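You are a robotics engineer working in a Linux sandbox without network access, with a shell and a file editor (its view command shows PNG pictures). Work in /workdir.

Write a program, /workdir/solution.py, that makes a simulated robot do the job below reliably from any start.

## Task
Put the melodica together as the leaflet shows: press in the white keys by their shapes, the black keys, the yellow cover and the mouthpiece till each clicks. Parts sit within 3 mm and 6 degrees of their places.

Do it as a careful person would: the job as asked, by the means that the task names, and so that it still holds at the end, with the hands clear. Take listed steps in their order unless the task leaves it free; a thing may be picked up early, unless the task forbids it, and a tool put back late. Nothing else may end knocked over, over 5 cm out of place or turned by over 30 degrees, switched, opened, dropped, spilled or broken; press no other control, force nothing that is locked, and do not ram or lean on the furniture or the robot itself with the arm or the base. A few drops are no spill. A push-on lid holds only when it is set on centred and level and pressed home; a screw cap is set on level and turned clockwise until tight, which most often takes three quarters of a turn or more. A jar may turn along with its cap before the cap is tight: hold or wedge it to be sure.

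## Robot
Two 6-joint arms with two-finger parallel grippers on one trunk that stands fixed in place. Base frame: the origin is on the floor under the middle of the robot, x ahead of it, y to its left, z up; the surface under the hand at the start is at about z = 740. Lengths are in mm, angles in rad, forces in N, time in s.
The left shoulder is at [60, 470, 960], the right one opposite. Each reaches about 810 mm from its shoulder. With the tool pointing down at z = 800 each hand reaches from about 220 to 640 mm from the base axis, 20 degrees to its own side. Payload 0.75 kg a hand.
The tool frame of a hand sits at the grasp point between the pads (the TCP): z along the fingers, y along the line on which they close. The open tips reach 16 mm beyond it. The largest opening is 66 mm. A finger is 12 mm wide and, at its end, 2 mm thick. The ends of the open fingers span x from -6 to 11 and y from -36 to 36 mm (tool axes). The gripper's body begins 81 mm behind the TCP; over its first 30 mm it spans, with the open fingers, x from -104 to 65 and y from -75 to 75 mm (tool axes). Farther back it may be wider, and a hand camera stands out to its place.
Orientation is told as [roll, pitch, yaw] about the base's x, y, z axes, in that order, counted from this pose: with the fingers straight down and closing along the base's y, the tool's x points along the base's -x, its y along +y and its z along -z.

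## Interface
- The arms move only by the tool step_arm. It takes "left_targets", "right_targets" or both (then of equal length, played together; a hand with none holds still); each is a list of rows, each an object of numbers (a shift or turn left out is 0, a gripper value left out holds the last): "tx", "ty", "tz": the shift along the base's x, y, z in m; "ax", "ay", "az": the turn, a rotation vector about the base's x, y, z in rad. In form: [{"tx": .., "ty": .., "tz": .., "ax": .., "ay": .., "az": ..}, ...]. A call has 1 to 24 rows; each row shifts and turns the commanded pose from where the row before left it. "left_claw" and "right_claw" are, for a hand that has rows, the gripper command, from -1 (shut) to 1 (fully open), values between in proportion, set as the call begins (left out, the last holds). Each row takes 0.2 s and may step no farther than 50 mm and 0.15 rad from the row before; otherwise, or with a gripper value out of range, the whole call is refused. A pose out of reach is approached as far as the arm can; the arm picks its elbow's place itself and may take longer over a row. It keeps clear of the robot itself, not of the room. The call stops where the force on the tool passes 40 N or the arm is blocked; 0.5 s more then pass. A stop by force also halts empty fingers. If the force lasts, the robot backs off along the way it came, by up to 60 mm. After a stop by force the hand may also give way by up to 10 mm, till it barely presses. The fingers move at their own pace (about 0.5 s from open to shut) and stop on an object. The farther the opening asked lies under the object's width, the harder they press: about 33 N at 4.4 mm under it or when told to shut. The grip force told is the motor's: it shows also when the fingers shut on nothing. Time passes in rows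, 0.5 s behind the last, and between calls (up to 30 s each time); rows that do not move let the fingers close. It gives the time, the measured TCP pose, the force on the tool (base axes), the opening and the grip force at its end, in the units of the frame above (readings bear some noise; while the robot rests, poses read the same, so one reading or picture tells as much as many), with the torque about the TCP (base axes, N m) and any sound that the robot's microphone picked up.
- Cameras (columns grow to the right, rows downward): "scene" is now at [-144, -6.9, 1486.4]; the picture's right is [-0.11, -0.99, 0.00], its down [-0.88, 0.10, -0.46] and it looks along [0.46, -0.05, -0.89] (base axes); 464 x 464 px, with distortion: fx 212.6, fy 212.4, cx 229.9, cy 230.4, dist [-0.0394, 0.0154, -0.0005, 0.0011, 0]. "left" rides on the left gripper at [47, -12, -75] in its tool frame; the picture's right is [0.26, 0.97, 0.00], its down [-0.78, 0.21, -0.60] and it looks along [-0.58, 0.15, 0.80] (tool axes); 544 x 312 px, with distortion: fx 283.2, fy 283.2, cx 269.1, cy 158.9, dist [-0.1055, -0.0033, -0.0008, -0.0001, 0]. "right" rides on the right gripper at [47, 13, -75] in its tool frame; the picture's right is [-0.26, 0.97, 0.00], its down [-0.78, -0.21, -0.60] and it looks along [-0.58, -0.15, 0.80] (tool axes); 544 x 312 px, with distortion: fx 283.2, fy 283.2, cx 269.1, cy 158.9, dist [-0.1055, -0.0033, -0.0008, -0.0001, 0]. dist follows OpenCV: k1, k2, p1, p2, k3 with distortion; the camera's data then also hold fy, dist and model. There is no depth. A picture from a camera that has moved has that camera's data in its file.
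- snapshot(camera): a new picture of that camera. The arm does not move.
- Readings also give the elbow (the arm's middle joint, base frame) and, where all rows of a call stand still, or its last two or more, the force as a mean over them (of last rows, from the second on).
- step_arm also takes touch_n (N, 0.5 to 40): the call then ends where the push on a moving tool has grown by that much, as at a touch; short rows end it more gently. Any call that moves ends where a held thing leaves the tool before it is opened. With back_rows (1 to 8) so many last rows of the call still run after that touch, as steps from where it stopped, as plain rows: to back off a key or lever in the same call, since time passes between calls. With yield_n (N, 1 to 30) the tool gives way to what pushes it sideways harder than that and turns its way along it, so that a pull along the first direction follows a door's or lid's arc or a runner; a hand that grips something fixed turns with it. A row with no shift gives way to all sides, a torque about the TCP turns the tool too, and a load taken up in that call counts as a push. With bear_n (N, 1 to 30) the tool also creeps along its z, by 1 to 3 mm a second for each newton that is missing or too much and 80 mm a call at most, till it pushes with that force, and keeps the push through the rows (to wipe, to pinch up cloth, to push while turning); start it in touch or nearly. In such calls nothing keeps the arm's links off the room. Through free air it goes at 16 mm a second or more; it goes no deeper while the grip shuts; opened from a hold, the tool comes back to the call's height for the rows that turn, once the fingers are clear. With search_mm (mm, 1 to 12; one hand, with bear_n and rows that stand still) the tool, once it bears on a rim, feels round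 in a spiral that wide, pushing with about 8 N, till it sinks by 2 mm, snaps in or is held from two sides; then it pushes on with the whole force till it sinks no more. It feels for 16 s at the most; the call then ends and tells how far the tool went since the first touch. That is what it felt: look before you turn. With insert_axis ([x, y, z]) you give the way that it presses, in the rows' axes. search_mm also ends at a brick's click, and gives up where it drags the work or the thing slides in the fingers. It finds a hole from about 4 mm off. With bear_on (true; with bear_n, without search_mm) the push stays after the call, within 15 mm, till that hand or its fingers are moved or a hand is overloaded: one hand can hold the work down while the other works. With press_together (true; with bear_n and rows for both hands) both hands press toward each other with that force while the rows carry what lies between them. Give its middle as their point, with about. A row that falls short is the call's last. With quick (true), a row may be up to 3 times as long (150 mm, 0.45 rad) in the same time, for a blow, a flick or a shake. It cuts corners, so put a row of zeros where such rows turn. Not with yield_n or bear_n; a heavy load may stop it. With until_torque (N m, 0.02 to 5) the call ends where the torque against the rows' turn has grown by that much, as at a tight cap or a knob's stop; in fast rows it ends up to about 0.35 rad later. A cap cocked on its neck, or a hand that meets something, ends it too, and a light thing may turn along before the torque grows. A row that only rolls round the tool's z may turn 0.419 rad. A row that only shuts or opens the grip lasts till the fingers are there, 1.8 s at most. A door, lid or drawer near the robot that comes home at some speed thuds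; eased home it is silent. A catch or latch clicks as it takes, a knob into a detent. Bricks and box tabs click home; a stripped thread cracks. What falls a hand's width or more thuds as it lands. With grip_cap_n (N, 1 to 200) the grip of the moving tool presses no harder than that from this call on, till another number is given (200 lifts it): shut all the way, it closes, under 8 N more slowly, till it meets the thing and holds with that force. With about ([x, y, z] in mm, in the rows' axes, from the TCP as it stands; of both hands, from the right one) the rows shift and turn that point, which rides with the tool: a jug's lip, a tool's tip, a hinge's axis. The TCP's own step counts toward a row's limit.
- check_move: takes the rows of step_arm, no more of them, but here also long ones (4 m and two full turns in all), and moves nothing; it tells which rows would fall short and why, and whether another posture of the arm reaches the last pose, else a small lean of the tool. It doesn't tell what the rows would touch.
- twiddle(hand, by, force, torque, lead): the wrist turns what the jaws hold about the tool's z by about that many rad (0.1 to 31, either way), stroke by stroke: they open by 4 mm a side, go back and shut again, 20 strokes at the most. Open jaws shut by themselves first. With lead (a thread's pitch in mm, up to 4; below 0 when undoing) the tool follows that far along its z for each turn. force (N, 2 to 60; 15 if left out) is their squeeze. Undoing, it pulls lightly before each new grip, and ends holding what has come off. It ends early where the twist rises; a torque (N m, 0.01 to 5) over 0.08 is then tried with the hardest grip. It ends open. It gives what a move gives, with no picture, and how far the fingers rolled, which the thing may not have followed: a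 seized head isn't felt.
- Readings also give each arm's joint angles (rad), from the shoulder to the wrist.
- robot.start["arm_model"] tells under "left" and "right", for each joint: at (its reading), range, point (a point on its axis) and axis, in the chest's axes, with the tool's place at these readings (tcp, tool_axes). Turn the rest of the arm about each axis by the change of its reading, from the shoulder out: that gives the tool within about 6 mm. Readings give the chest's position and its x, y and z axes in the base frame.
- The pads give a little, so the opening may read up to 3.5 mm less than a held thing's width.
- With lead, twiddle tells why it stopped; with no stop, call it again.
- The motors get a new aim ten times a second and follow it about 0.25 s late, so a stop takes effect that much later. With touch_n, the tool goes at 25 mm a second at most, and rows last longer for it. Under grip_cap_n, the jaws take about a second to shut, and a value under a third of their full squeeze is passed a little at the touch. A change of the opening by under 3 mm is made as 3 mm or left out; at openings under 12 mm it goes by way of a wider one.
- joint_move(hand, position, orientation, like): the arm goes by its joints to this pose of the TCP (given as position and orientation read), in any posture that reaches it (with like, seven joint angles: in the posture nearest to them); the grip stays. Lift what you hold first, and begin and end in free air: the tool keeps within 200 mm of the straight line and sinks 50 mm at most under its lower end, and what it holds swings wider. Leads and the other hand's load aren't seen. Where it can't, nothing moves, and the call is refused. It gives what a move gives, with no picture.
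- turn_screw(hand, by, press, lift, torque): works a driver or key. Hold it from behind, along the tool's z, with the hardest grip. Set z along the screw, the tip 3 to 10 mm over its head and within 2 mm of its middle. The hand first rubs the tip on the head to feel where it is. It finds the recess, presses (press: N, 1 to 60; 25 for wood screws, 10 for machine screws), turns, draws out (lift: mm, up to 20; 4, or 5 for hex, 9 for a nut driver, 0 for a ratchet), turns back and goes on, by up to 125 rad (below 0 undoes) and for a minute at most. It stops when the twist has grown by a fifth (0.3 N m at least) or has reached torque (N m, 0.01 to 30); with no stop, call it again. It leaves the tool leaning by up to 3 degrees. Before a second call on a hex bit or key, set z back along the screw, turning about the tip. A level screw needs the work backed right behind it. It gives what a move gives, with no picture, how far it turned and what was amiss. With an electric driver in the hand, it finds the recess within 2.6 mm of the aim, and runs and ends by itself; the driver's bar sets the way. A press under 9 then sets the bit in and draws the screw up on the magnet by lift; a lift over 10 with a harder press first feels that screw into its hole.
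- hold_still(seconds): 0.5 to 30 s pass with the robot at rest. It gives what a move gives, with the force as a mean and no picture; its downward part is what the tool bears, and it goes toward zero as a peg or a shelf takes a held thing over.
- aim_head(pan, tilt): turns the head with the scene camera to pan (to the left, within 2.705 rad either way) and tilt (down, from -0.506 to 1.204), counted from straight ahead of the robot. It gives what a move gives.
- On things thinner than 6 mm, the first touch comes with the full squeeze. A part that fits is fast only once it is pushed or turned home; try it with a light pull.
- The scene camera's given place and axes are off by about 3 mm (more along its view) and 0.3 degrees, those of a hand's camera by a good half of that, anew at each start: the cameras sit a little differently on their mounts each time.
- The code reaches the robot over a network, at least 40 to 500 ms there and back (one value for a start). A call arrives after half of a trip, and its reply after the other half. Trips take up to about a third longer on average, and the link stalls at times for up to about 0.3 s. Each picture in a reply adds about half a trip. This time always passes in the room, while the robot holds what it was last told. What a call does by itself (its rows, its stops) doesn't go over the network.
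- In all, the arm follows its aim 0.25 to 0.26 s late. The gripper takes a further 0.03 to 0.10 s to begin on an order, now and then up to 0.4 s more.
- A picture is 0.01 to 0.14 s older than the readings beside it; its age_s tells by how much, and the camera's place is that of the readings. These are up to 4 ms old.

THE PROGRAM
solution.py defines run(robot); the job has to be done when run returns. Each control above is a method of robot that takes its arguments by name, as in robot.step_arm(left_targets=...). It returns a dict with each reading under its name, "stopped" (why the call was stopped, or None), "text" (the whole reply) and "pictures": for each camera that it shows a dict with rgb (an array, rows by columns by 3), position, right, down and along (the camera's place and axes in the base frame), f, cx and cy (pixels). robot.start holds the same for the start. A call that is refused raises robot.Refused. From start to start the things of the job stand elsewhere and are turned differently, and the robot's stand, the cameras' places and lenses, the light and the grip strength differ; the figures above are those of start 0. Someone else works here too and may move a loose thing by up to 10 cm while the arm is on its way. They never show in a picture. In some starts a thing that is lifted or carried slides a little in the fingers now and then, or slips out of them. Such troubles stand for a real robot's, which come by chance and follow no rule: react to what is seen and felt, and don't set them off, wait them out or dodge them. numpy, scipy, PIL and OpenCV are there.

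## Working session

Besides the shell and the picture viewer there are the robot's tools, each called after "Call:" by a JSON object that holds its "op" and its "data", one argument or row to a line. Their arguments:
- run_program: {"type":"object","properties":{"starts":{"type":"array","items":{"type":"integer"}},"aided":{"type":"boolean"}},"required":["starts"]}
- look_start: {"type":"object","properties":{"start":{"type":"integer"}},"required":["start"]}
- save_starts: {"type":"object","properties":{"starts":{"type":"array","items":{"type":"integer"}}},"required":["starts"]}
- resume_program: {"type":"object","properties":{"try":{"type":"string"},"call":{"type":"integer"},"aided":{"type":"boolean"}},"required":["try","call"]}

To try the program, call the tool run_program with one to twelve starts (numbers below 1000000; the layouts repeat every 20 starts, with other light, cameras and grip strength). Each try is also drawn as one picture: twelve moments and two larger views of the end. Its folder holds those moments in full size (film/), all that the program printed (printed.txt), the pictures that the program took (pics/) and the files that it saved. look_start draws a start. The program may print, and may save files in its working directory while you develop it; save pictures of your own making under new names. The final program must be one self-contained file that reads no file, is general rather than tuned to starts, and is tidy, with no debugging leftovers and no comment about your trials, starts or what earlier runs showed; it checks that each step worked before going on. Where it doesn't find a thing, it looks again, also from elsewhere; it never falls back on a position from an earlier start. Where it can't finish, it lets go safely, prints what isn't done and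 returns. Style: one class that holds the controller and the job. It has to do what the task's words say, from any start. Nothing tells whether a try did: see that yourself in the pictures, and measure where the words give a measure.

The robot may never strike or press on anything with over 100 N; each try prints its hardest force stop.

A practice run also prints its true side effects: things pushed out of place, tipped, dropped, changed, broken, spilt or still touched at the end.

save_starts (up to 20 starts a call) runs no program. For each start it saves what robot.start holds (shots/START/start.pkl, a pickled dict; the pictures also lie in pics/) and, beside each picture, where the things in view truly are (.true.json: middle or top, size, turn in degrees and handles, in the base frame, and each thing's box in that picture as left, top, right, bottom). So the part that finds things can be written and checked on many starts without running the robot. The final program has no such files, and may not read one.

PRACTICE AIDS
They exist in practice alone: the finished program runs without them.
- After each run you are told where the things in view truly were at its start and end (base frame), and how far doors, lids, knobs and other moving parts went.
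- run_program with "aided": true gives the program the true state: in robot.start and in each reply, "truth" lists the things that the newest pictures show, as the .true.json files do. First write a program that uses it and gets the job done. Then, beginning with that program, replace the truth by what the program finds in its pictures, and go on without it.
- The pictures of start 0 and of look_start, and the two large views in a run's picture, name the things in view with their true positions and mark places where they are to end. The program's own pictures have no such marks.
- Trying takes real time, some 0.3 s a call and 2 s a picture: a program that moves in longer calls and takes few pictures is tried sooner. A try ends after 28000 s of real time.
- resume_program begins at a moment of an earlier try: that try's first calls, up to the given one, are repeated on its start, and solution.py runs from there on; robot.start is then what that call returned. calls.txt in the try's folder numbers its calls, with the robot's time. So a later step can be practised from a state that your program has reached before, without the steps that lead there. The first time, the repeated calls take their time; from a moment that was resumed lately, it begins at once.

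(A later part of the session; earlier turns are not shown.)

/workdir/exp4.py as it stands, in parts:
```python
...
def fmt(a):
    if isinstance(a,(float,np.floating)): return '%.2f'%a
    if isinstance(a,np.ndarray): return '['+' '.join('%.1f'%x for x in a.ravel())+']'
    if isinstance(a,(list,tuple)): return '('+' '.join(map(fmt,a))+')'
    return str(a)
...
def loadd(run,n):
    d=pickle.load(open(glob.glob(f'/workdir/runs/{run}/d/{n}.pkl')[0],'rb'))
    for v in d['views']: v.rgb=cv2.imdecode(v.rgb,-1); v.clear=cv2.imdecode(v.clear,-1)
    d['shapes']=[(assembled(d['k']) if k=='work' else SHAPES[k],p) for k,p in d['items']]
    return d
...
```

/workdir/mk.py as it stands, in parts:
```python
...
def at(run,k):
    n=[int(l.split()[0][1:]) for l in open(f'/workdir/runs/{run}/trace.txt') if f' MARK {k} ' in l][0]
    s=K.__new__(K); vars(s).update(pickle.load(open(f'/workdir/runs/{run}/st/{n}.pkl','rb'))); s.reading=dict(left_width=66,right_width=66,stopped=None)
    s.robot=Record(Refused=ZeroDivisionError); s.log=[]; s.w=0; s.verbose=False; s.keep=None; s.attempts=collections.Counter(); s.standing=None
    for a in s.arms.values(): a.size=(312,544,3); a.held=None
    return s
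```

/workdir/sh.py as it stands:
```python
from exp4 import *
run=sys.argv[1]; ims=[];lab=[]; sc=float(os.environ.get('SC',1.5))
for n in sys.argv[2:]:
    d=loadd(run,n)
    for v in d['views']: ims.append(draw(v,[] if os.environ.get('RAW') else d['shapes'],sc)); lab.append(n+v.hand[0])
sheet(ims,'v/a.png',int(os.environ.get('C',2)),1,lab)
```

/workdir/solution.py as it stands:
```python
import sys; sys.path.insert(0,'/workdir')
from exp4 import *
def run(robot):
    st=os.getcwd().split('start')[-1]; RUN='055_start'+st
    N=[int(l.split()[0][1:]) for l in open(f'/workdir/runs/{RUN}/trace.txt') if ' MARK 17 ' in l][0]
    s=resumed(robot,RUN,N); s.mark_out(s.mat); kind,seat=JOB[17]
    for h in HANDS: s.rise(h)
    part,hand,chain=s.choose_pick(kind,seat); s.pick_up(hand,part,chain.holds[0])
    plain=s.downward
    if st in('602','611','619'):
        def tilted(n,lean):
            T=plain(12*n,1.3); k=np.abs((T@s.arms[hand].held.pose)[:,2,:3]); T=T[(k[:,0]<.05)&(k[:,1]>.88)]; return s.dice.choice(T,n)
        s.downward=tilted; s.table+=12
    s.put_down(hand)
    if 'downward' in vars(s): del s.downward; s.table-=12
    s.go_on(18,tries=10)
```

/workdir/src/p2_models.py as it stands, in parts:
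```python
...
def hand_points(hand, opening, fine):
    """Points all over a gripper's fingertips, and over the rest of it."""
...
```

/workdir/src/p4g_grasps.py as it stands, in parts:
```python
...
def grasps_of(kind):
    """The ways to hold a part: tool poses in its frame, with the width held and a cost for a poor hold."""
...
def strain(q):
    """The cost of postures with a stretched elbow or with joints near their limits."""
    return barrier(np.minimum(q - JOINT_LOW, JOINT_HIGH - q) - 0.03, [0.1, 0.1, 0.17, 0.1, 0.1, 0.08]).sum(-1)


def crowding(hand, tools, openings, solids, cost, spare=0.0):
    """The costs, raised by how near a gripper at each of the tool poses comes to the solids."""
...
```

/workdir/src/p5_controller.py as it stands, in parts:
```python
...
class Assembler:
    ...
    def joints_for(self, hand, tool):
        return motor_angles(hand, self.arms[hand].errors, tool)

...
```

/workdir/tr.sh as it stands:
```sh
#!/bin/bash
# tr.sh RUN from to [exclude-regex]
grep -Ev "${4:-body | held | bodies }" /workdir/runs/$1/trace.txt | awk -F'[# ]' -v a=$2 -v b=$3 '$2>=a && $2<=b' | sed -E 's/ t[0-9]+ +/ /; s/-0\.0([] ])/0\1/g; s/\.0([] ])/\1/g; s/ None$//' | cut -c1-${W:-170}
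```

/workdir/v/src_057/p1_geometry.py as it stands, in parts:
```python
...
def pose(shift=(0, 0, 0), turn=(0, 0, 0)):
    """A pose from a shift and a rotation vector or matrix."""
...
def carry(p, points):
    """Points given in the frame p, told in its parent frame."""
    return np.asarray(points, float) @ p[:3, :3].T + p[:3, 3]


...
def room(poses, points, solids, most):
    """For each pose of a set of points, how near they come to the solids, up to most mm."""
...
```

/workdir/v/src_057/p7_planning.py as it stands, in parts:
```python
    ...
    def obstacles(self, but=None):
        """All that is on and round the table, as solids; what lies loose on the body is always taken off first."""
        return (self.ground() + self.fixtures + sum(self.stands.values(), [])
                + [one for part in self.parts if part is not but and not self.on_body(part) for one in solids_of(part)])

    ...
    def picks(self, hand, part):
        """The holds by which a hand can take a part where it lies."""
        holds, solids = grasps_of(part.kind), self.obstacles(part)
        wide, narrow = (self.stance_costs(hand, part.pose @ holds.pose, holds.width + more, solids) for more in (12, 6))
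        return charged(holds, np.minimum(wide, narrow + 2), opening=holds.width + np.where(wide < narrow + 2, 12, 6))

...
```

Call:
{"op": "resume_program", "data": {
  "try": "055_start602",
  "call": 974
}}

```text
start 602: the program crashed; ended at 1368 s after 10 calls; force stops 0; side effects: melodica cover is still touched; picture: runs/058_start602/film.png
truly, at the start (base frame, mm): melodica body middle [503.0, -18.0, 758.0], turned -90.0 degrees; white melodica key middle [398.0, -378.0, 758.0], turned -90.0 degrees; white melodica key middle [398.0, -243.0, 758.0], turned -90.0 degrees; white melodica key middle [538.0, -333.0, 758.0], turned -90.0 degrees; white melodica key middle [394.0, -439.0, 758.0], turned -74.0 degrees; white melodica key middle [398.0, -288.0, 758.0], turned -90.0 degrees; white melodica key middle [538.0, -378.0, 758.0], turned -90.0 degrees; white melodica key middle [519.0, -200.0, 750.0], turned 92.0 degrees; white melodica key middle [398.0, -333.0, 758.0], turned -90.0 degrees; white melodica key middle [615.0, -485.0, 750.0], turned 81.0 degrees; white melodica key middle [538.0, -288.0, 758.0], turned -90.0 degrees; black melodica key middle [595.0, 381.0, 748.0], turned 147.0 degrees; black melodica key middle [390.0, 335.0, 745.0], turned -175.0 degrees; black melodica key middle [582.0, 265.0, 763.0], turned -123.0 degrees; black melodica key middle [525.0, 242.0, 750.0], turned -48.0 degrees; black melodica key middle [461.0, 416.0, 745.0], turned -58.0 degrees
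truly, at the end (base frame, mm): melodica body middle [493.0, -9.0, 758.0], turned -90.0 degrees; white melodica key middle [485.0, 23.0, 766.0], turned -90.0 degrees; white melodica key middle [485.0, 2.0, 766.0], turned -90.0 degrees; white melodica key middle [485.0, -106.0, 766.0], turned -90.0 degrees; white melodica key middle [485.0, 88.0, 765.0], turned -90.0 degrees; white melodica key middle [485.0, 66.0, 765.0], turned -90.0 degrees; white melodica key middle [485.0, -20.0, 766.0], turned -90.0 degrees; white melodica key middle [485.0, 45.0, 766.0], turned -90.0 degrees; white melodica key middle [485.0, -63.0, 765.0], turned -90.0 degrees; white melodica key middle [485.0, -84.0, 766.0], turned -90.0 degrees; white melodica key middle [485.0, -41.0, 766.0], turned -90.0 degrees; black melodica key middle [508.0, -9.0, 771.0], turned -90.0 degrees; black melodica key middle [508.0, -31.0, 770.0], turned -90.0 degrees; black melodica key middle [508.0, 77.0, 770.0], turned -90.0 degrees; black melodica key middle [508.0, -74.0, 770.0], turned -90.0 degrees; black melodica key middle [508.0, 12.0, 770.0], turned -90.0 degrees
Traceback (most recent call last):
  File "solution.py", line 14, in run
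    s.put_down(hand)
    ~~~~~~~~~~^^^^^^
dev.Setback: there is no room to put the part down
```

Call:
{"op": "resume_program", "data": {
  "try": "055_start604",
  "call": 990
}}

```text
start 604: the program ran to its end; ended at 2272 s after 295 calls; force stops 0; side effects: none; picture: runs/059_start604/film.png
truly, at the start (base frame, mm): melodica body middle [404.0, -94.0, 758.0], turned 81.0 degrees; white melodica key middle [295.0, -464.0, 758.0], turned -91.0 degrees; white melodica key middle [297.0, -329.0, 758.0], turned -91.0 degrees; white melodica key middle [435.0, -421.0, 758.0], turned -91.0 degrees; white melodica key middle [294.0, -509.0, 758.0], turned -91.0 degrees; white melodica key middle [296.0, -374.0, 758.0], turned -91.0 degrees; white melodica key middle [435.0, -466.0, 758.0], turned -91.0 degrees; white melodica key middle [437.0, -331.0, 758.0], turned -91.0 degrees; white melodica key middle [296.0, -419.0, 758.0], turned -91.0 degrees; white melodica key middle [464.0, -528.0, 758.0], turned 99.0 degrees; white melodica key middle [436.0, -376.0, 758.0], turned -91.0 degrees; black melodica key middle [307.0, 283.0, 745.0], turned 33.0 degrees; black melodica key middle [417.0, 281.0, 763.0], turned -98.0 degrees; black melodica key middle [369.0, 237.0, 747.0], turned -180.0 degrees; black melodica key middle [435.0, 108.0, 745.0], turned 69.0 degrees; black melodica key middle [448.0, 341.0, 750.0], turned 179.0 degrees
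truly, at the end (base frame, mm): melodica body middle [399.0, -103.0, 758.0], turned 80.0 degrees; white melodica key middle [415.0, -51.0, 766.0], turned 80.0 degrees; white melodica key middle [408.0, -93.0, 766.0], turned 80.0 degrees; white melodica key middle [423.0, -9.0, 766.0], turned 80.0 degrees; white melodica key middle [401.0, -136.0, 765.0], turned 80.0 degrees; white melodica key middle [419.0, -30.0, 766.0], turned 80.0 degrees; white melodica key middle [405.0, -115.0, 765.0], turned 80.0 degrees; white melodica key middle [397.0, -157.0, 766.0], turned 80.0 degrees; white melodica key middle [391.0, -200.0, 765.0], turned 80.0 degrees; white melodica key middle [394.0, -178.0, 766.0], turned 80.0 degrees; white melodica key middle [412.0, -72.0, 765.0], turned 80.0 degrees; black melodica key middle [380.0, -121.0, 770.0], turned 80.0 degrees; black melodica key middle [374.0, -164.0, 770.0], turned 80.0 degrees; black melodica key middle [387.0, -79.0, 770.0], turned 80.0 degrees; black melodica key middle [384.0, -100.0, 770.0], turned 80.0 degrees; black melodica key middle [395.0, -37.0, 770.0], turned 80.0 degrees
All parts are in place.
```

```bash
cd /workdir; for r in runs/058* runs/059*; do echo $r; W=150 bash tr.sh $(basename $r) 0 3000 "body | held | bodies |line|off " | head -50; grep  "heard" $r/texts.txt; done
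```

```text
runs/058_start602
#977 take right 0.87 103 10.78 [1.9 0.7 -0.4 0.6 -1.9 0.1]
#980 take right 0.91 186 11.17 [1.8 1.1 -0.6 0.9 -1.5 0.7]
#983 grip [0.3 -0.9 0.7 0 -0.1 0] 31.80 32.00
runs/059_start604
#993 take right 0.79 117 4.56 [3.3 -0.7 -0.4 0.6 -1.4 -0.5]
#996 take right 0.83 237 4.91 [5.1 -0.5 -0.6 1 -1.9 -0.7]
#1000 grip [0.1 0.3 0.9 0.1 0.1 0.1] 31.90 32.00
#1006 MARK 17 cpu 5.22
#1019 rack 1 0.83 1455 [0.1 -0.5 0]
#1019 about [435.2 -570.3 754.9] (cover [431.4 -571.7 754.3] 0.83)
#1019 nudge move_aside cover right [431.4 -571.7 754.3] (0.62) [0 2 -1.4] [0 -0.9 -0.3] [0 0.3 -0.9]
#1022 take right 0.95 121 7.07 [2 -0.6 -0.1 0.6 -0.3 0]
#1025 take right 0.93 244 12.80 [2.8 -0.7 0 -0.3 -0.5 0]
#1028 grip [0.5 0.2 -0.3 0.5 0.2 0.1] 33.00 31.00
#1045 rack 1 0.78 1232 [0 0.5 0]
#1045 about [538.6 -434.3 754.9] (cover [547.7 -428.8 753.9] 0.88)
#1045 nudge move_aside cover right [547.7 -428.8 753.9] (1.11) [2.9 -1.2 1.1] [0.2 -0.9 0.3] [-0.4 -0.4 -0.8]
#1048 take right 0.93 124 1.22 [2.2 0.3 -0.9 -0.4 -0.8 0.1]
#1048 rack 1 0.83 128 [0.9 0.7 0]
#1051 take right 0.93 251 2.90 [3.8 0.5 -1.5 -0.4 -0.9 0.1]
#1055 grip [-0.3 0.3 -0.8 -0.1 0 0.1] 34.40 32.84
#1072 rack 1 0.80 944 [-1 -0.8 0]
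#1072 about [580.6 -442.6 754.9] (cover [587.3 -447.8 754] 0.88)
#1072 MARK 17 cpu 190.43
#1072 nudge move_aside cover right [587.3 -447.8 754] (1.07) [11.5 -2 -1.1] [0 0.9 -0.4] [-0.2 -0.4 -0.9]
#1075 take right 0.89 116 6.51 [-3.4 -0.8 0 -1.8 1.9 0]
#1075 rack 1 0.73 129 [0.3 0 0]
#1078 take right 0.90 234 10.73 [-5.3 -1 -0.1 -2 2.4 -0.1]
#1082 grip [0.7 0 -0.1 -0.1 0.1 -0.1] 33.00 30.99
#1101 rack 1 0.76 1461 [-0.3 0.1 0]
#1101 about [492.8 -388.6 754.9] (cover [486.5 -368.7 759.7] 0.74)
#1101 PICK cover right [486.5 -368.7 759.7] [0 0 1] 5.34 ([0 0 4.7] [0 0 -1])
#1104 take right 0.80 119 8.34 [2.8 1.3 -0.1 0.4 0.9 -0.1]
#1104 rack 1 0.89 177 [0.5 0.1 0.1]
#1107 take right 0.84 238 8.21 [5 1.5 0 0.4 0.3 0]
#1111 grip [-0.7 0.2 0 0 -0.1 -0.1] 1.00 32.00
#1113 SETBACK the fingers missed the part
#1113 MARK 17 cpu 290.57
#1125 rack 1 0.88 1240 [-0.3 0.1 -0.1]
#1125 about [487.3 -363.5 754.9] (cover [486.6 -367.2 759.8] 0.69)
#1125 PICK cover right [486.6 -367.2 759.8] [0 0 1] 9.79 ([0 0 4.7] [0 0 -1])
#1128 take right 0.82 117 5.13 [4.4 0.3 0 0.4 0.5 0]
#1131 take right 0.76 240 8.39 [5.1 0.2 0.1 -0.1 0.6 -0.2]
#1134 grip [0 0.9 -0.2 0.1 0.2 0.1] 1.00 32.00
#1136 SETBACK the fingers missed the part
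#1136 MARK 17 cpu 293.11
#1148 rack 1 0.91 1211 [-0.2 -0.3 0]
#1148 about [487.1 -372.4 754.9] (cover [483.2 -368.8 759.8] 0.62)
#1217 stock
#1217 PICK cover right [483.4 -367.8 759.8] [0 0 1] 14.25 ([0 0 6] [0 0 -1])
#1220 take right 0.82 113 3.99 [7.9 -0.2 -0.3 0.7 -0.3 0.2]
#1223 take right 0.76 237 5.95 [7.2 -0.1 -0.2 0.4 0 -0.1]
#1227 grip [0.6 -0.1 -0.1 0.1 0 -0.2] 1.00 32.00
#1229 SETBACK the fingers missed the part
heard: snap
```

```bash
cd /workdir; W=150 bash tr.sh 059_start604 1229 3000 "body | held | bodies |line|off " | head -30; cat runs/059_start604/setbacks.txt; C=3 SC=1.1 python sh.py 059_start604 1101 1107 1131 1223 1019
```

```text
#1229 SETBACK the fingers missed the part
#1229 MARK 17 cpu 307.10
#1240 rack 1 0.90 1212 [0.1 -0.1 0]
#1240 about [484.3 -375 754.9] (cover [482.5 -367.9 759.8] 0.64)
#1240 PICK cover right [482.5 -367.9 759.8] [0 0 1] 14.63 ([-28.7 0 3.3] [0.7 0 -0.7])
#1243 take right 0.69 152 0.78 [0 0.9 -1.2 0.5 1.4 0.4]
#1243 rack 1 0.75 129 [0.5 -0.6 -0.1]
#1246 take right 0.60 308 1.15 [0.5 1 -1.9 0.2 1.8 0.8]
#1250 grip [0.3 -0.8 0.7 0.1 0 -0.2] 31.80 32.00
#1252 CHAIN right 3.14 ([-29.3 0 7.8] [0.7 0 -0.7])
#1265 push 7 0 [-2.7 1.6 -6]
#1271 inspect 0.74 275 0.67 0.63 [0.2 -0.1 0.4 0.1 -0.1 -0.3]
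#1278 push 12 1 [-0.7 0.7 -0.7]
#1283 inspect 0.89 154 2.08 0.82 [0.1 0.1 1.6 0 0.2 -0.4]
#1283 MARK 18 cpu 316.20
#1072 k17 no cover can be held properly
#1113 k17 the fingers missed the part
#1136 k17 the fingers missed the part
#1229 k17 the fingers missed the part
```

View /workdir/v/a.png

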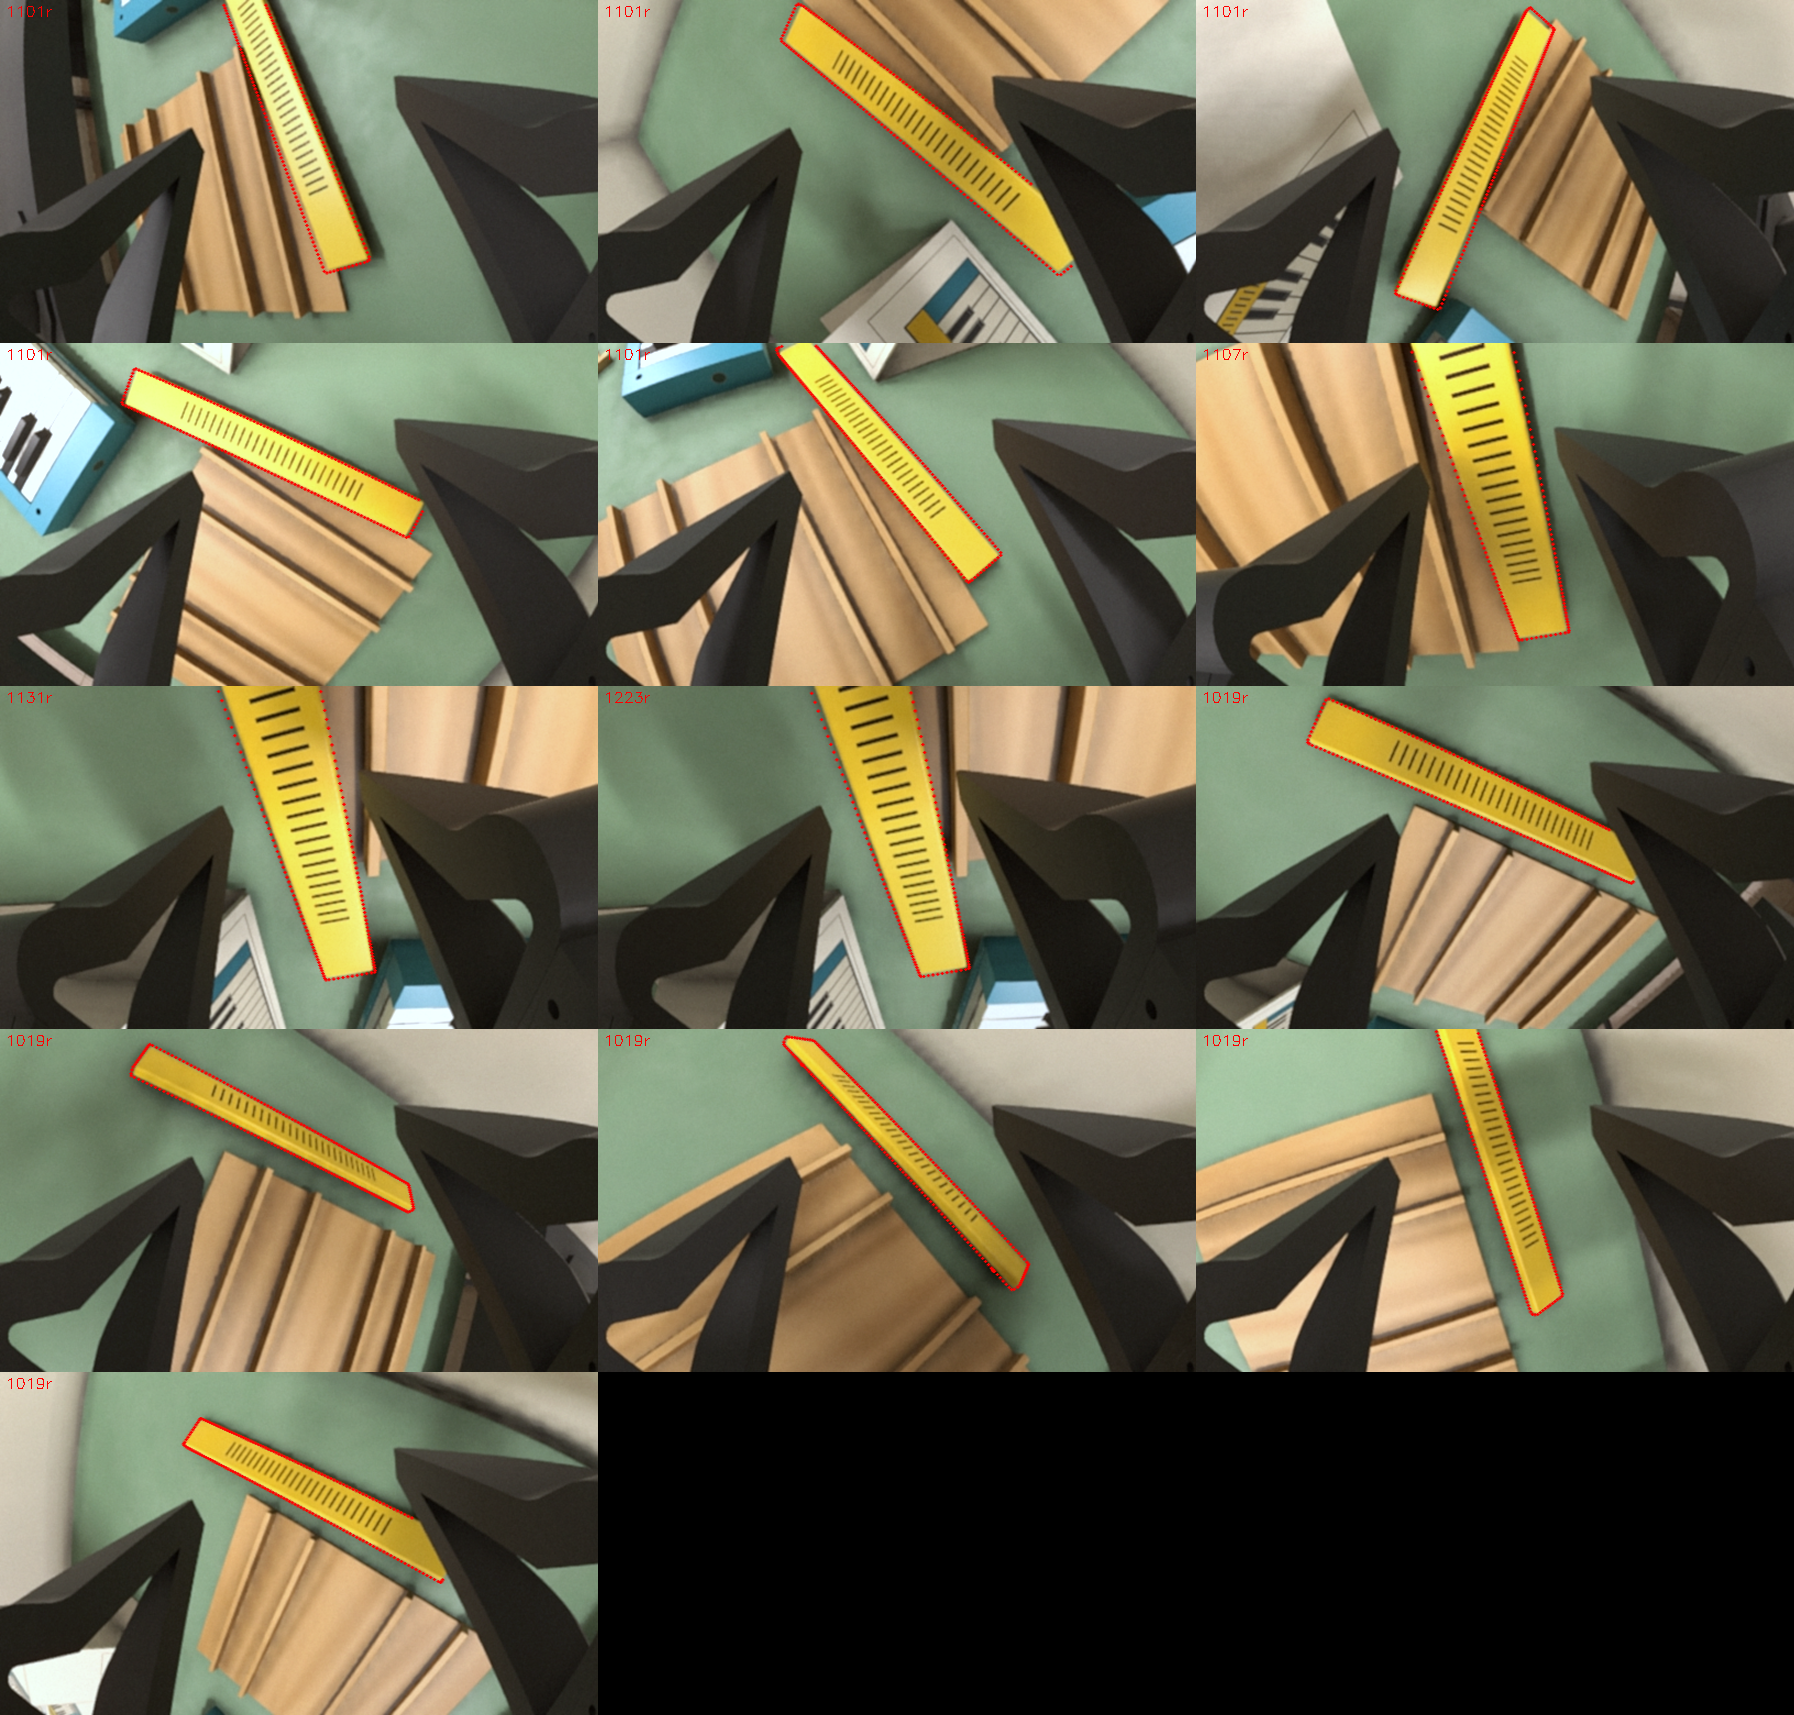

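```bash
cd /workdir && cat > g12.py <<'E'
from mk import *
s=at('059_start604',17)
print(CENTRES['cover'],s.table)
for n in (1019,1045,1072):
    k,p=loadd('059_start604',n)['items'][0]; part=Record(kind=k,pose=p); s.parts=[q for q in s.parts if q.kind!=k]+[part]
    H=grasps_of(k); T=p@H.pose; h='right'; sol=s.obstacles(part)
    up=T[:,2,2]<-.2; st=np.isfinite(strain(s.joints_for(h,T)))
    g=room(T,hand_points(h,38,True)[0],sol[:1],5); w=H.width>30
    print(n,fmt(p[:3,2]),'low',carry(p,SHAPES[k].corners)[:,2].min()-s.table,'n',w.sum(),(w&up).sum(),'reach',(w&up&st).sum(),'tips',(w&up&(g>0)).sum(),g[w&up].max(),'both',(w&up&st&(g>0)).sum(),'crowd',np.isfinite(crowding(h,T,38,sol,np.where(w&up&st,0,np.inf))).sum(),'picks',len(s.picks(h,part).cost))
    i=np.flatnonzero(w&up&(g>-1)); print(sorted({(round(float(carry(H.pose[j],TIP)[2]),1),round(abs(float(H.pose[j,0,2])),2),round(float(g[j]),1)) for j in i if abs(carry(H.pose[j],TIP)[0])<1}))
E
python g12.py
```

```text
[0. 0. 6.] 739.8714399440128
1019 [0.0 -0.5 0.9] low 0.6897549225849389 n 794 390 reach 348 tips 282 5.0 both 267 crowd 0 picks 0
[(2.0, 0.0, 1.8), (2.0, 0.26, 0.4), (2.0, 0.5, -0.9), (2.0, 0.5, -0.8), (3.3, 0.0, 3.0), (3.3, 0.26, 1.6), (3.3, 0.5, 0.2), (3.3, 0.5, 0.3), (3.3, 0.71, -0.9), (3.3, 0.71, -0.8), (3.3, 0.71, -0.7), (4.7, 0.0, 4.2), (4.7, 0.26, 2.7), (4.7, 0.26, 2.8), (4.7, 0.5, 1.4), (4.7, 0.5, 1.5), (4.7, 0.71, 0.3), (4.7, 0.71, 0.5), (4.7, 0.87, -0.5), (6.0, 0.0, 5.0), (6.0, 0.5, 2.6), (6.0, 0.5, 2.7), (6.0, 0.71, 1.5), (6.0, 0.71, 1.6), (6.0, 0.87, 0.7)]
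1045 [0.4 0.1 0.9] low 0.2320530292992089 n 794 390 reach 182 tips 200 4.9065141677856445 both 92 crowd 11 picks 0
[(2.0, 0.0, 1.3), (2.0, 0.26, -0.1), (3.3, 0.0, 2.5), (3.3, 0.26, 1.1), (3.3, 0.5, -0.3), (3.3, 0.5, -0.2), (4.7, 0.0, 3.7), (4.7, 0.26, 2.2), (4.7, 0.26, 2.3), (4.7, 0.5, 0.9), (4.7, 0.5, 1.0), (4.7, 0.71, -0.2), (4.7, 0.71, -0.0), (4.7, 0.87, -1.0), (6.0, 0.0, 4.9), (6.0, 0.5, 2.1), (6.0, 0.5, 2.2), (6.0, 0.71, 1.0), (6.0, 0.71, 1.1), (6.0, 0.87, 0.2)]
1072 [0.3 0.3 0.9] low 0.2503048213702641 n 794 390 reach 156 tips 281 5.0 both 101 crowd 0 picks 0
[(2.0, 0.0, 1.6), (2.0, 0.26, 0.2), (3.3, 0.0, 2.8), (3.3, 0.26, 1.4), (3.3, 0.5, 0.0), (3.3, 0.5, 0.1), (3.3, 0.71, -0.9), (4.7, 0.0, 4.0), (4.7, 0.26, 2.5), (4.7, 0.26, 2.6), (4.7, 0.5, 1.2), (4.7, 0.5, 1.3), (4.7, 0.71, 0.1), (4.7, 0.71, 0.2), (4.7, 0.71, 0.3), (4.7, 0.87, -0.7), (6.0, 0.0, 5.0), (6.0, 0.5, 2.4), (6.0, 0.5, 2.5), (6.0, 0.71, 1.3), (6.0, 0.71, 1.4), (6.0, 0.87, 0.5)]
```

```bash
cd /workdir && ls src && wc -l src/* && grep -n "cover_on_stand\|self.stands\|def put_down\|def pick_up\|def take_stock\|def part_along\|def move_aside" src/*
```

```text
p1_geometry.py
p2_models.py
p3_vision.py
p4_finding.py
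p4g_grasps.py
p5_controller.py
p6_survey.py
p7_planning.py
p8_handling.py
p9_fitting.py
   331 src/p1_geometry.py
   188 src/p2_models.py
   331 src/p3_vision.py
   297 src/p4_finding.py
   135 src/p4g_grasps.py
   490 src/p5_controller.py
   157 src/p6_survey.py
   187 src/p7_planning.py
   251 src/p8_handling.py
   439 src/p9_fitting.py
  2806 total
src/p4_finding.py:238:def cover_on_stand(views, bar, table):
src/p4_finding.py:246:def part_along(views, kinds, bar, solids):
src/p4_finding.py:248:    fits = [cover_on_stand(views, bar, solids[0].corners[:, 2].max() + 1)] if kinds == ["cover"] else []
src/p5_controller.py:96:        self.racks, self.parts, self.seated, self.stands = [], [], [], {}
src/p6_survey.py:74:    def take_stock(self):
src/p6_survey.py:88:                self.stands[part.kind] = [placed(one, level) for one in STANDS[part.kind]]
src/p7_planning.py:6:        return (self.ground() + self.fixtures + sum(self.stands.values(), [])
src/p8_handling.py:83:    def pick_up(self, hand, part, hold, gently=False):
src/p8_handling.py:113:    def move_aside(self, hand, part, hold):
src/p8_handling.py:191:    def put_down(self, hand):
```

```bash
cd /workdir && cat build.py ed.py full.py && python build.py && wc -l solution.py
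```

```text
import glob,re,sys,ast
s=''.join(open(f).read() for f in sorted(glob.glob('/workdir/src/p*.py')))
L=[l for l in s.split('\n') if not re.match(r'\s*(if \w+: )?self\.note\(',l)]
s='\n'.join(L)
assert 'note(' not in s and not re.search(r'\bU\b',s)
ast.parse(s)
open(sys.argv[1] if len(sys.argv)>1 else '/workdir/solution.py','w').write(s)
print(len(L),'lines; longest',max(map(len,L)))
import glob
def sub(p,*pairs):
    p=glob.glob('/workdir/src/'+p+'_*.py')[0]; s=open(p).read()
    for a,b in zip(pairs[::2],pairs[1::2]):
        assert s.count(a)==1,(p,a,s.count(a)); s=s.replace(a,b)
    open(p,'w').write(s)
def redef(p,name,text):
    """replace the def of that name (method or function) by text"""
    import re
    p=glob.glob('/workdir/src/'+p+'_*.py')[0]; L=open(p).read().split('\n')
    i=[k for k,l in enumerate(L) if re.match(r' {0,4}def %s\('%name,l)]; assert len(i)==1,(name,i); i=i[0]; ind=len(L[i])-len(L[i].lstrip()); j=i+1
    while j<len(L) and (not L[j].strip() or len(L[j])-len(L[j].lstrip())>ind): j+=1
    while not L[j-1].strip(): j-=1
    open(p,'w').write('\n'.join(L[:i]+text.strip('\n').split('\n')+L[j:]))
import sys; sys.path.insert(0,'/workdir')
from exp4 import *
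def run(robot):
    X(Spy(robot)).assemble()
2778 lines; longest 130
2777 solution.py
```

```bash
cd /workdir && sed -n 150,297p src/p4_finding.py && cat src/p6_survey.py
```

```text
def occupancy(views, points, masks_of, screens=()):
    """For each material, the share of the views of each point that show it there."""
    counts = collections.defaultdict(lambda: np.zeros(len(points), np.float32))
    for view in views:
        near = np.flatnonzero(((points - view.pose[:3, 3]) ** 2).sum(1) < 430 ** 2)
        pixels, masks = pixels_of(view, points[near]), masks_of(view)
        shown = (sample(masks["shown"], pixels) > 0.99) & ~hidden(points[near], view.pose[:3, 3], screens)
        for name, mask in masks.items():
            counts[name][near[shown]] += sample(mask, pixels[shown])
    return {name: counts[name] / np.maximum(counts["shown"], 1) for name in ("yellow", "dark", "pale", "wood")}


def clumps(points, gap):
    """The groups into which gaps of this size divide the points, the largest first."""
    if not len(points):
        return []
    tree = cKDTree(points)
    _, labels = connected_components(tree.sparse_distance_matrix(tree, gap, output_type="coo_matrix"), directed=False)
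    return [points[labels == label] for label in np.argsort(-np.bincount(labels))]


def best_views(views, points, count):
    """The views that show most of the points from near by, and from different sides."""
    rays = np.array([view.pose[:3, 3] for view in views]) - points.mean(0)
    merit = np.array([sample(view.clear, pixels_of(view, points)).mean() for view in views]) ** 2 \
        / np.maximum(norm(rays, axis=1), 200) * (norm(rays, axis=1) < 460)
    chosen = []
    while len(chosen) < count and merit.max() > 0:
        chosen.append(merit.argmax())
        merit *= np.minimum(norm(unit(rays) - unit(rays[chosen[-1]]), axis=1) / 0.7, 1)
    return [views[i] for i in chosen]


def find_rack(views, wood, z):
    """The rack that explains a clump of wood-coloured points best."""
    tree, middle = cKDTree(wood[:, :2]), rectangle(wood, z)[0]
    steps = np.linspace(-24, 24, 7)
    views, best = best_views(views, wood[::20], 5), None
    for shape, turn in itertools.product((WHITE_RACK, BLACK_RACK), (0, np.pi / 2)):
        length, width, _ = shape.corners.max(0) - 3
        poses = middle @ flat_poses(steps, steps, 0, turn + np.linspace(-0.24, 0.24, 7))
        inner = spread_out(poses, corners_of(np.linspace(-length, length, 12), np.linspace(-width, width, 12), [0]))
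        start = poses[np.minimum(tree.query(inner[..., :2])[0], 8).sum(1).argmin()]
        fit = fit_edges(views, shape, start, stiffness((10, 10, 0.5), (0.2, 0.2, 5)), (12, 8, 5, 3, 2))
        if best is None or fit.share > best.share:
            best = Record(shape=shape, pose=fit.pose, share=fit.share)
    return best


def main_bar(points, length, width):
    """Which of the points make up the fullest straight bar, and its pose with y along it."""
    centres = points[::len(points) // 80 + 1]
    offsets = (points - centres[:, None])[None] @ rotations(2, np.arange(24) * np.pi / 24)[:, None]
    within = (np.abs(offsets[..., 0]) < length / 2 + 2) & (np.abs(offsets[..., 1]) < width)
    fullness = (within * (1 - (offsets[..., 1] / width) ** 2) ** 4).sum(-1)
    within = within[np.unravel_index(fullness.argmax(), fullness.shape)]
    mean = points[within].mean(0)
    along = np.linalg.svd((points[within] - mean) * [1, 1, 0.7], full_matrices=False)[2][0]
    across = unit(np.cross(along, UP) + 1e-9)
    ends = np.percentile((points[within] - mean) @ along, (1, 99))
    return within, pose(mean + along * ends.mean(), np.c_[across, along, np.cross(across, along)]), np.ptp(ends)


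def ways_to_lie(kind, bar, rolls):
    """Poses of a part that lies along a bar, either way round and rolled by so many degrees."""
    lengthwise = pose(turn=np.pi / 2 * UP * (1 - LENGTHWISE[kind])) @ pose(-CENTRES[kind])
    return [bar @ pose(turn=turn * UP) @ pose(turn=(0, roll * DEG, 0)) @ lengthwise
            for turn in (0, np.pi)[:1 if kind == "cover" else 2] for roll in rolls if not roll or kind != "mouthpiece"]


def best_fit(views, guesses, solids):
    """Which of the guesses, each a kind and a pose, the views bear out best when it is refined."""
    fits = [Record(kind=kind, pose=p, failures=0) for kind, p in guesses]
    for reaches, count, keep in (((9, 5), 3, 6), ((6, 3), 5, 3), ((3, 2, 2), 5, 1)):
        for fit in fits:
            shape = SHAPES[fit.kind]
            corners = carry(fit.pose, shape.corners)
            screens = [one for one in solids[1:] if count > 3 and outside(one, corners).min() < 25]
            prior = stiffness(6, (8, 1, 8) if fit.kind == "cover" else 12)
            vars(fit).update(vars(fit_edges(views[:count], shape, fit.pose, prior, reaches, screens)))
            sunk = max(sunk_into(one, carry(fit.pose, shape.points)) for one in solids[:1] + screens)
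            odds = fit.share + 0.015 * fit.pose[2, 2] - 0.025 * np.clip(sunk - 1.5, 0, 8)
            fit.merit = (odds - 0.3) * fit.count / (fit.count + 100)
        fits = sorted(fits, key=lambda fit: -fit.merit)[:keep]
    return fits[0]


def cover_on_stand(views, bar, table):
    """The cover as it lies level on its stand along a bar, which is the likeliest way for it to lie."""
    start = flat_pose(*bar[:2, 3], table + STAND_HEIGHT, yaw_of(bar) + np.pi / 2)
    fit = max((fit_edges(views, SHAPES["cover"], p, stiffness((6, 6, 0.1), (0.1, 0.05, 8)), (9, 6, 3, 2, 2))
               for p in start @ flat_poses((-14, 0, 14), (-4, 4), 0, [0])), key=lambda fit: fit.share)
    return Record(**vars(fit), kind="cover", failures=0, merit=(fit.share - 0.1) * fit.count / (fit.count + 100))


def part_along(views, kinds, bar, solids):
    """The part of one of these kinds that lies along a bar, the usual ways to lie being tried first."""
    fits = [cover_on_stand(views, bar, solids[0].corners[:, 2].max() + 1)] if kinds == ["cover"] else []
    usual, odd = ((0, 90, 270), (45, 135, 180, 225, 315)) if kinds == ["black"] else ((0, 180), (35, 90, 270, 325))
    for rolls, slides in ((usual, [0]), (odd, [0]), (usual, (-14, 14))):
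        fits.append(best_fit(views, [(kind, p) for kind in kinds for slide in slides
                                     for p in ways_to_lie(kind, bar @ pose((0, slide, 0)), rolls)], solids))
        if fits[-1].share > 0.82:
            break
    return max(fits, key=lambda fit: fit.merit)


def find_parts(views, cells, shares, solids, sought=SHAPES, least=0.72):
    """The loose parts among the cells. The first of the solids is the table, the others lie on it."""
    parts = []
    for material, kinds, length, width in (("yellow", ["cover"], 268, 22), ("dark", ["black"], 66, 14),
                                           ("pale", [*TAIL, "mouthpiece"], 112, 14)):
        kinds = [kind for kind in kinds if kind in sought]
        for points in clumps(cells[shares[material] > least], 7)[:24 * bool(kinds)]:
            for _ in range(5):
                if len(points) < 24:
                    break
                within, bar, extent = main_bar(points, length, width)
                near = best_views(views, points[within], 5)
                if extent < length / 3 or not near:
                    break
                part = part_along(near, kinds, bar, solids)
                if part.share > 0.55 and part.count > 50:
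                    parts.append(part)
                    outline = carry(part.pose, SHAPES[part.kind].points)
                    own = cKDTree(outline * [1, 1, 0.4]).query(points * [1, 1, 0.4])[0] < 0.8 * width
                    within = own if own[within].mean() > 0.5 else own | within
                points = points[~within]
    distinct = []
    for part in sorted(parts, key=lambda part: -part.merit):
        if not any(overlap(part, other) for other in distinct):
            distinct.append(part)
    return distinct


def solids_of(part):
    return [placed(one, part.pose) for one in SHAPES[part.kind].solids]


def centre_of(part):
    return carry(part.pose, CENTRES[part.kind])


def overlap(part, other):
    """Whether two parts take up much the same room."""
    gaps = np.min([outside(one, carry(part.pose, SHAPES[part.kind].points)) for one in solids_of(other)], 0)
    return np.mean(gaps < 2.5) > 0.35 or norm(centre_of(part) - centre_of(other)) < 7

    # ------------------------------------------------------------ the table

    def survey(self):
        """Find the table's edges, the leaflet and the body in the scene camera's pictures."""
        self.leaflet_solids = []
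        first = self.overview()
        self.mark_out(find_mat([first], self.table))
        for hand in HANDS:
            self.park(hand)
        view = self.overview()
        mat = find_mat([first, view], self.table)
        self.leaflet_solids = [placed(LEAFLET, find_leaflet(view, mat))]
        self.mark_out(mat)
        view.clear[silhouette(view, self.leaflet_solids) > 0] = 0
        self.body = find_body(view, self.mat)

    def mark_out(self, mat):
        """Take the table's top as given, and keep the arms off the walls beyond its far and right edges."""
        far, side = mat.half + 10
        self.mat = mat
        self.fixtures = TRUNK + self.leaflet_solids + [placed(box(xs, ys, (0, 2000)), mat.pose) for xs, ys in (
            ((far, far + 500), (-1500, 1500)), ((-1500, far + 500), (-side - 500, -side)))]

    def sweep(self, hand):
        """Pictures that show each place on a hand's side of the table about three times."""
        far, side = self.mat.half
        cells = carry(self.mat.pose, corners_of(np.arange(far - 20, -far, -30), np.arange(15 - side, side, 30), [10]))
        cells = cells[(cells[:, 0] > 180) & (cells[:, 1] * SIDE[hand] > -30)
                      & (norm(cells[:, :2] - SHOULDER[hand][:2], axis=1) < 760)]
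        cells = cells[outside(*self.leaflet_solids, cells) > 0]
        self.park(OTHER[hand])
        self.grip(hand, FULL_OPENING, 1)
        tools = self.viewpoints(hand, cells, (200, 290), 0.5, 400)
        probe = self.blank_view(hand)
        seen = []
        for tool in tools:
            probe.pose = tool @ self.arms[hand].mount
            eye = probe.pose[:3, 3]
            seen.append(sample(probe.clear, pixels_of(probe, cells)) * (norm(cells - eye, axis=1) < 370)
                        * ~hidden(cells, eye, TRUNK[:1] + self.leaflet_solids))
        seen, need, chosen = np.array(seen), np.full(len(cells), 3.0), []
        while len(seen) and (seen @ need).max() > 22:
            chosen.append((seen @ need).argmax())
            need = np.maximum(need - seen[chosen[-1]], 0)
            seen[norm(tools[:, :3, 3] - tools[chosen[-1], :3, 3], axis=1) < 50] = 0
        return self.tour(hand, tools[chosen])

    def work_solids(self):
        return ([placed(one, self.body) for one in BODY.solids]
                + [placed(one, self.body @ part.pose) for part in self.seated for one in SHAPES[part.kind].solids[:2]])

    def ground(self):
        """The table and what stands on it, but for the loose parts."""
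        return [box((0, 1200), (-1000, 1000), (600, self.table - 1))] + self.work_solids() + self.rack_solids()

    def rack_solids(self):
        return [placed(one, rack.pose) for rack in self.racks for one in rack.shape.solids]

    def track_racks(self, views, point):
        """The racks stand loose: measure anew the one near a point, if the views show it well."""
        screens = [one for part in self.parts for one in solids_of(part)[:2]] + self.ground()[1:5]
        for rack in [rack for rack in self.racks if norm(rack.pose[:3, 3] - point) < 240]:
            fits = []
            for start in rack.pose @ flat_poses((0, -6, 6, -12, 12), (0, -10, 10), 0, [0]):
                fits.append(fit_edges(views, rack.shape, start, stiffness((5, 5, 0.2), (0.1, 0.1, 2)), (8, 5, 3, 2), screens))
                if fits[0].count < 100 or fits[-1].share > 0.7:
                    break
            fit = max(fits, key=lambda fit: fit.share + 0.05 * (fit is fits[0]))
            if fit.count >= 100 and fit.share > 0.6:
                self.note("rack", len(fits), fit.share, fit.count, twist(inverse(rack.pose) @ fit.pose)[[0, 1, 5]] * U[[0, 1, 5]])
                rack.pose = fit.pose

    def take_stock(self):
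        """Look over the whole table for the racks and the loose parts."""
        views = [view for hand in HANDS for view in self.sweep(hand)]
        self.note("stock", views=views)
        self.mark_out(trim_mat(views, self.mat, self.table))
        cells, shares = self.materials_over(views, np.zeros(3), np.inf)
        woods = clumps(cells[(shares["wood"] > 0.5) & (cells[:, 2] < cells[0, 2] + 1)], 10)
        racks = [find_rack(views, wood, self.table) for wood in woods[:2] if len(wood) > 1200]
        self.racks = [rack for rack in racks if rack.share > 0.3]
        self.parts = find_parts(views, cells, shares, self.ground())
        self.count_keys(views, self.parts)
        for part in self.parts[::-1]:
            if part.kind in STANDS and part.pose[2, 3] > self.table + 11:
                level = flat_pose(*part.pose[:3, 3], yaw_of(part.pose))
                self.stands[part.kind] = [placed(one, level) for one in STANDS[part.kind]]

    def views_round(self, hand, point, count):
        """So many pictures of a point, from different sides."""
        self.grip(hand, FULL_OPENING, 1)
        self.park(OTHER[hand])
        tools = self.viewpoints(hand, point, (200, 270), 0.6)
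        return self.tour(hand, tools[far_apart((tools @ self.arms[hand].mount)[:, :3, 3], count)])

    def look_about(self, point):
        """Look anew at the parts that lie round a point."""
        point = np.r_[point[:2], self.table + 15]
        views = self.views_round("left" if point[1] > 0 else "right", point, 5)
        self.track_racks(views, point)
        found = find_parts(views, *self.materials_over(views, point, 170), self.ground())
        for part in found:
            part.failures = max([old.failures for old in self.parts if overlap(part, old)], default=0)
        self.note("about", point, *[(p.kind, centre_of(p), p.share) for p in found], pic=(views, [(SHAPES[p.kind], p.pose) for p in found]))
        found = [part for part in found if norm(centre_of(part) - point) < 140]
        self.parts = found + [old for old in self.parts if norm(centre_of(old) - point) > 100
                              and not any(overlap(part, old) for part in found)]
        self.count_keys(views, found)

    def count_keys(self, views, parts):
        """A white key on its back looks much like its mirror image upright: the count of each shape tells them apart."""
        for kind, mirror in ("LR", "RL"):
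            if self.missing(kind) > 0 > self.missing(mirror):
                pairs = [(part, best_fit(near, [(kind, part.pose @ TURNED_OVER)], self.ground()))
                         for part in parts if part.kind == mirror
                         and (near := best_views(views, carry(part.pose, SHAPES[kind].points), 5))]
                for part, fit in sorted(pairs, key=lambda pair: pair[0].merit - pair[1].merit)[:1]:
                    self.note("mirror", kind, centre_of(part), [one.merit - other.merit for one, other in pairs])
                    if fit.merit > part.merit - 0.09:
                        vars(part).update(vars(fit))

    def materials_over(self, views, point, radius):
        """Cells over the table round a point, and how far the views agree on each material in them."""
        far, side = self.mat.half - 8
        cells = carry(self.mat.pose, corners_of(np.arange(far, -far, -3), np.arange(-side, side, 3), (4, 10, 16, 22, 28, 34)))
        cells = cells[(cells[:, 0] > 150) & (norm(cells[:, :2] - point[:2], axis=1) < radius)
                      & (outside(*self.leaflet_solids, cells) > 8)].astype(np.float32)
        top = [placed(box((x, x + far), (y, y + side / 2), (-1, 0)), self.mat.pose)
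               for x in (-far, 0) for y in side * np.arange(-1, 1, 0.5)]
        screens = TRUNK + self.leaflet_solids + self.work_solids()
        return cells, occupancy(views, cells, lambda view: table_materials(view, top, screens))

    def search_body(self):
        """Look for a missing part that lies on the body or leans on it."""
        views = [view for hand in HANDS for view in self.views_round(hand, carry(self.body, BODY_Z * UP), 4)]
        self.note("search", views=views)
        if not self.track_body(views, []):
            self.find_body_again()
        cells = carry(self.body, corners_of(np.arange(-190, 190, 3), np.arange(-120, 120, 3), np.arange(4, 62, 4)))
        cells = cells[np.min([outside(one, cells) for one in self.work_solids() + self.leaflet_solids], 0) > 3]
        shares = occupancy([without(view, TRUNK + self.leaflet_solids) for view in views], cells,
                           lambda view: foreign_materials(view, len(self.seated), self.body), self.ground()[1:5])
        known = self.parts + [Record(kind=part.kind, pose=self.body @ part.pose) for part in self.seated]
        found = find_parts(views, cells, shares, self.ground(), [kind for kind in SHAPES if self.missing(kind) > 0], 0.55)
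        self.note("  found", *[(p.kind, carry(inverse(self.body), centre_of(p)), p.share, p.merit) for p in found])
        for part in found:
            if part.merit > 0.18 and self.missing(part.kind) > 0 and not any(overlap(part, other) for other in known):
                self.parts.append(part)

    def missing(self, kind):
        """How many parts of a kind are neither in the body nor known to lie anywhere."""
        return sum(other == kind for other, _ in JOB) - sum(part.kind == kind for part in self.seated + self.parts)

    def on_body(self, part):
        x, y, z = np.abs(carry(inverse(self.body) @ part.pose, SHAPES[part.kind].points)).T
        return ((x < 133) & (y < 63) & (z > PLATE_Z)).any()
```

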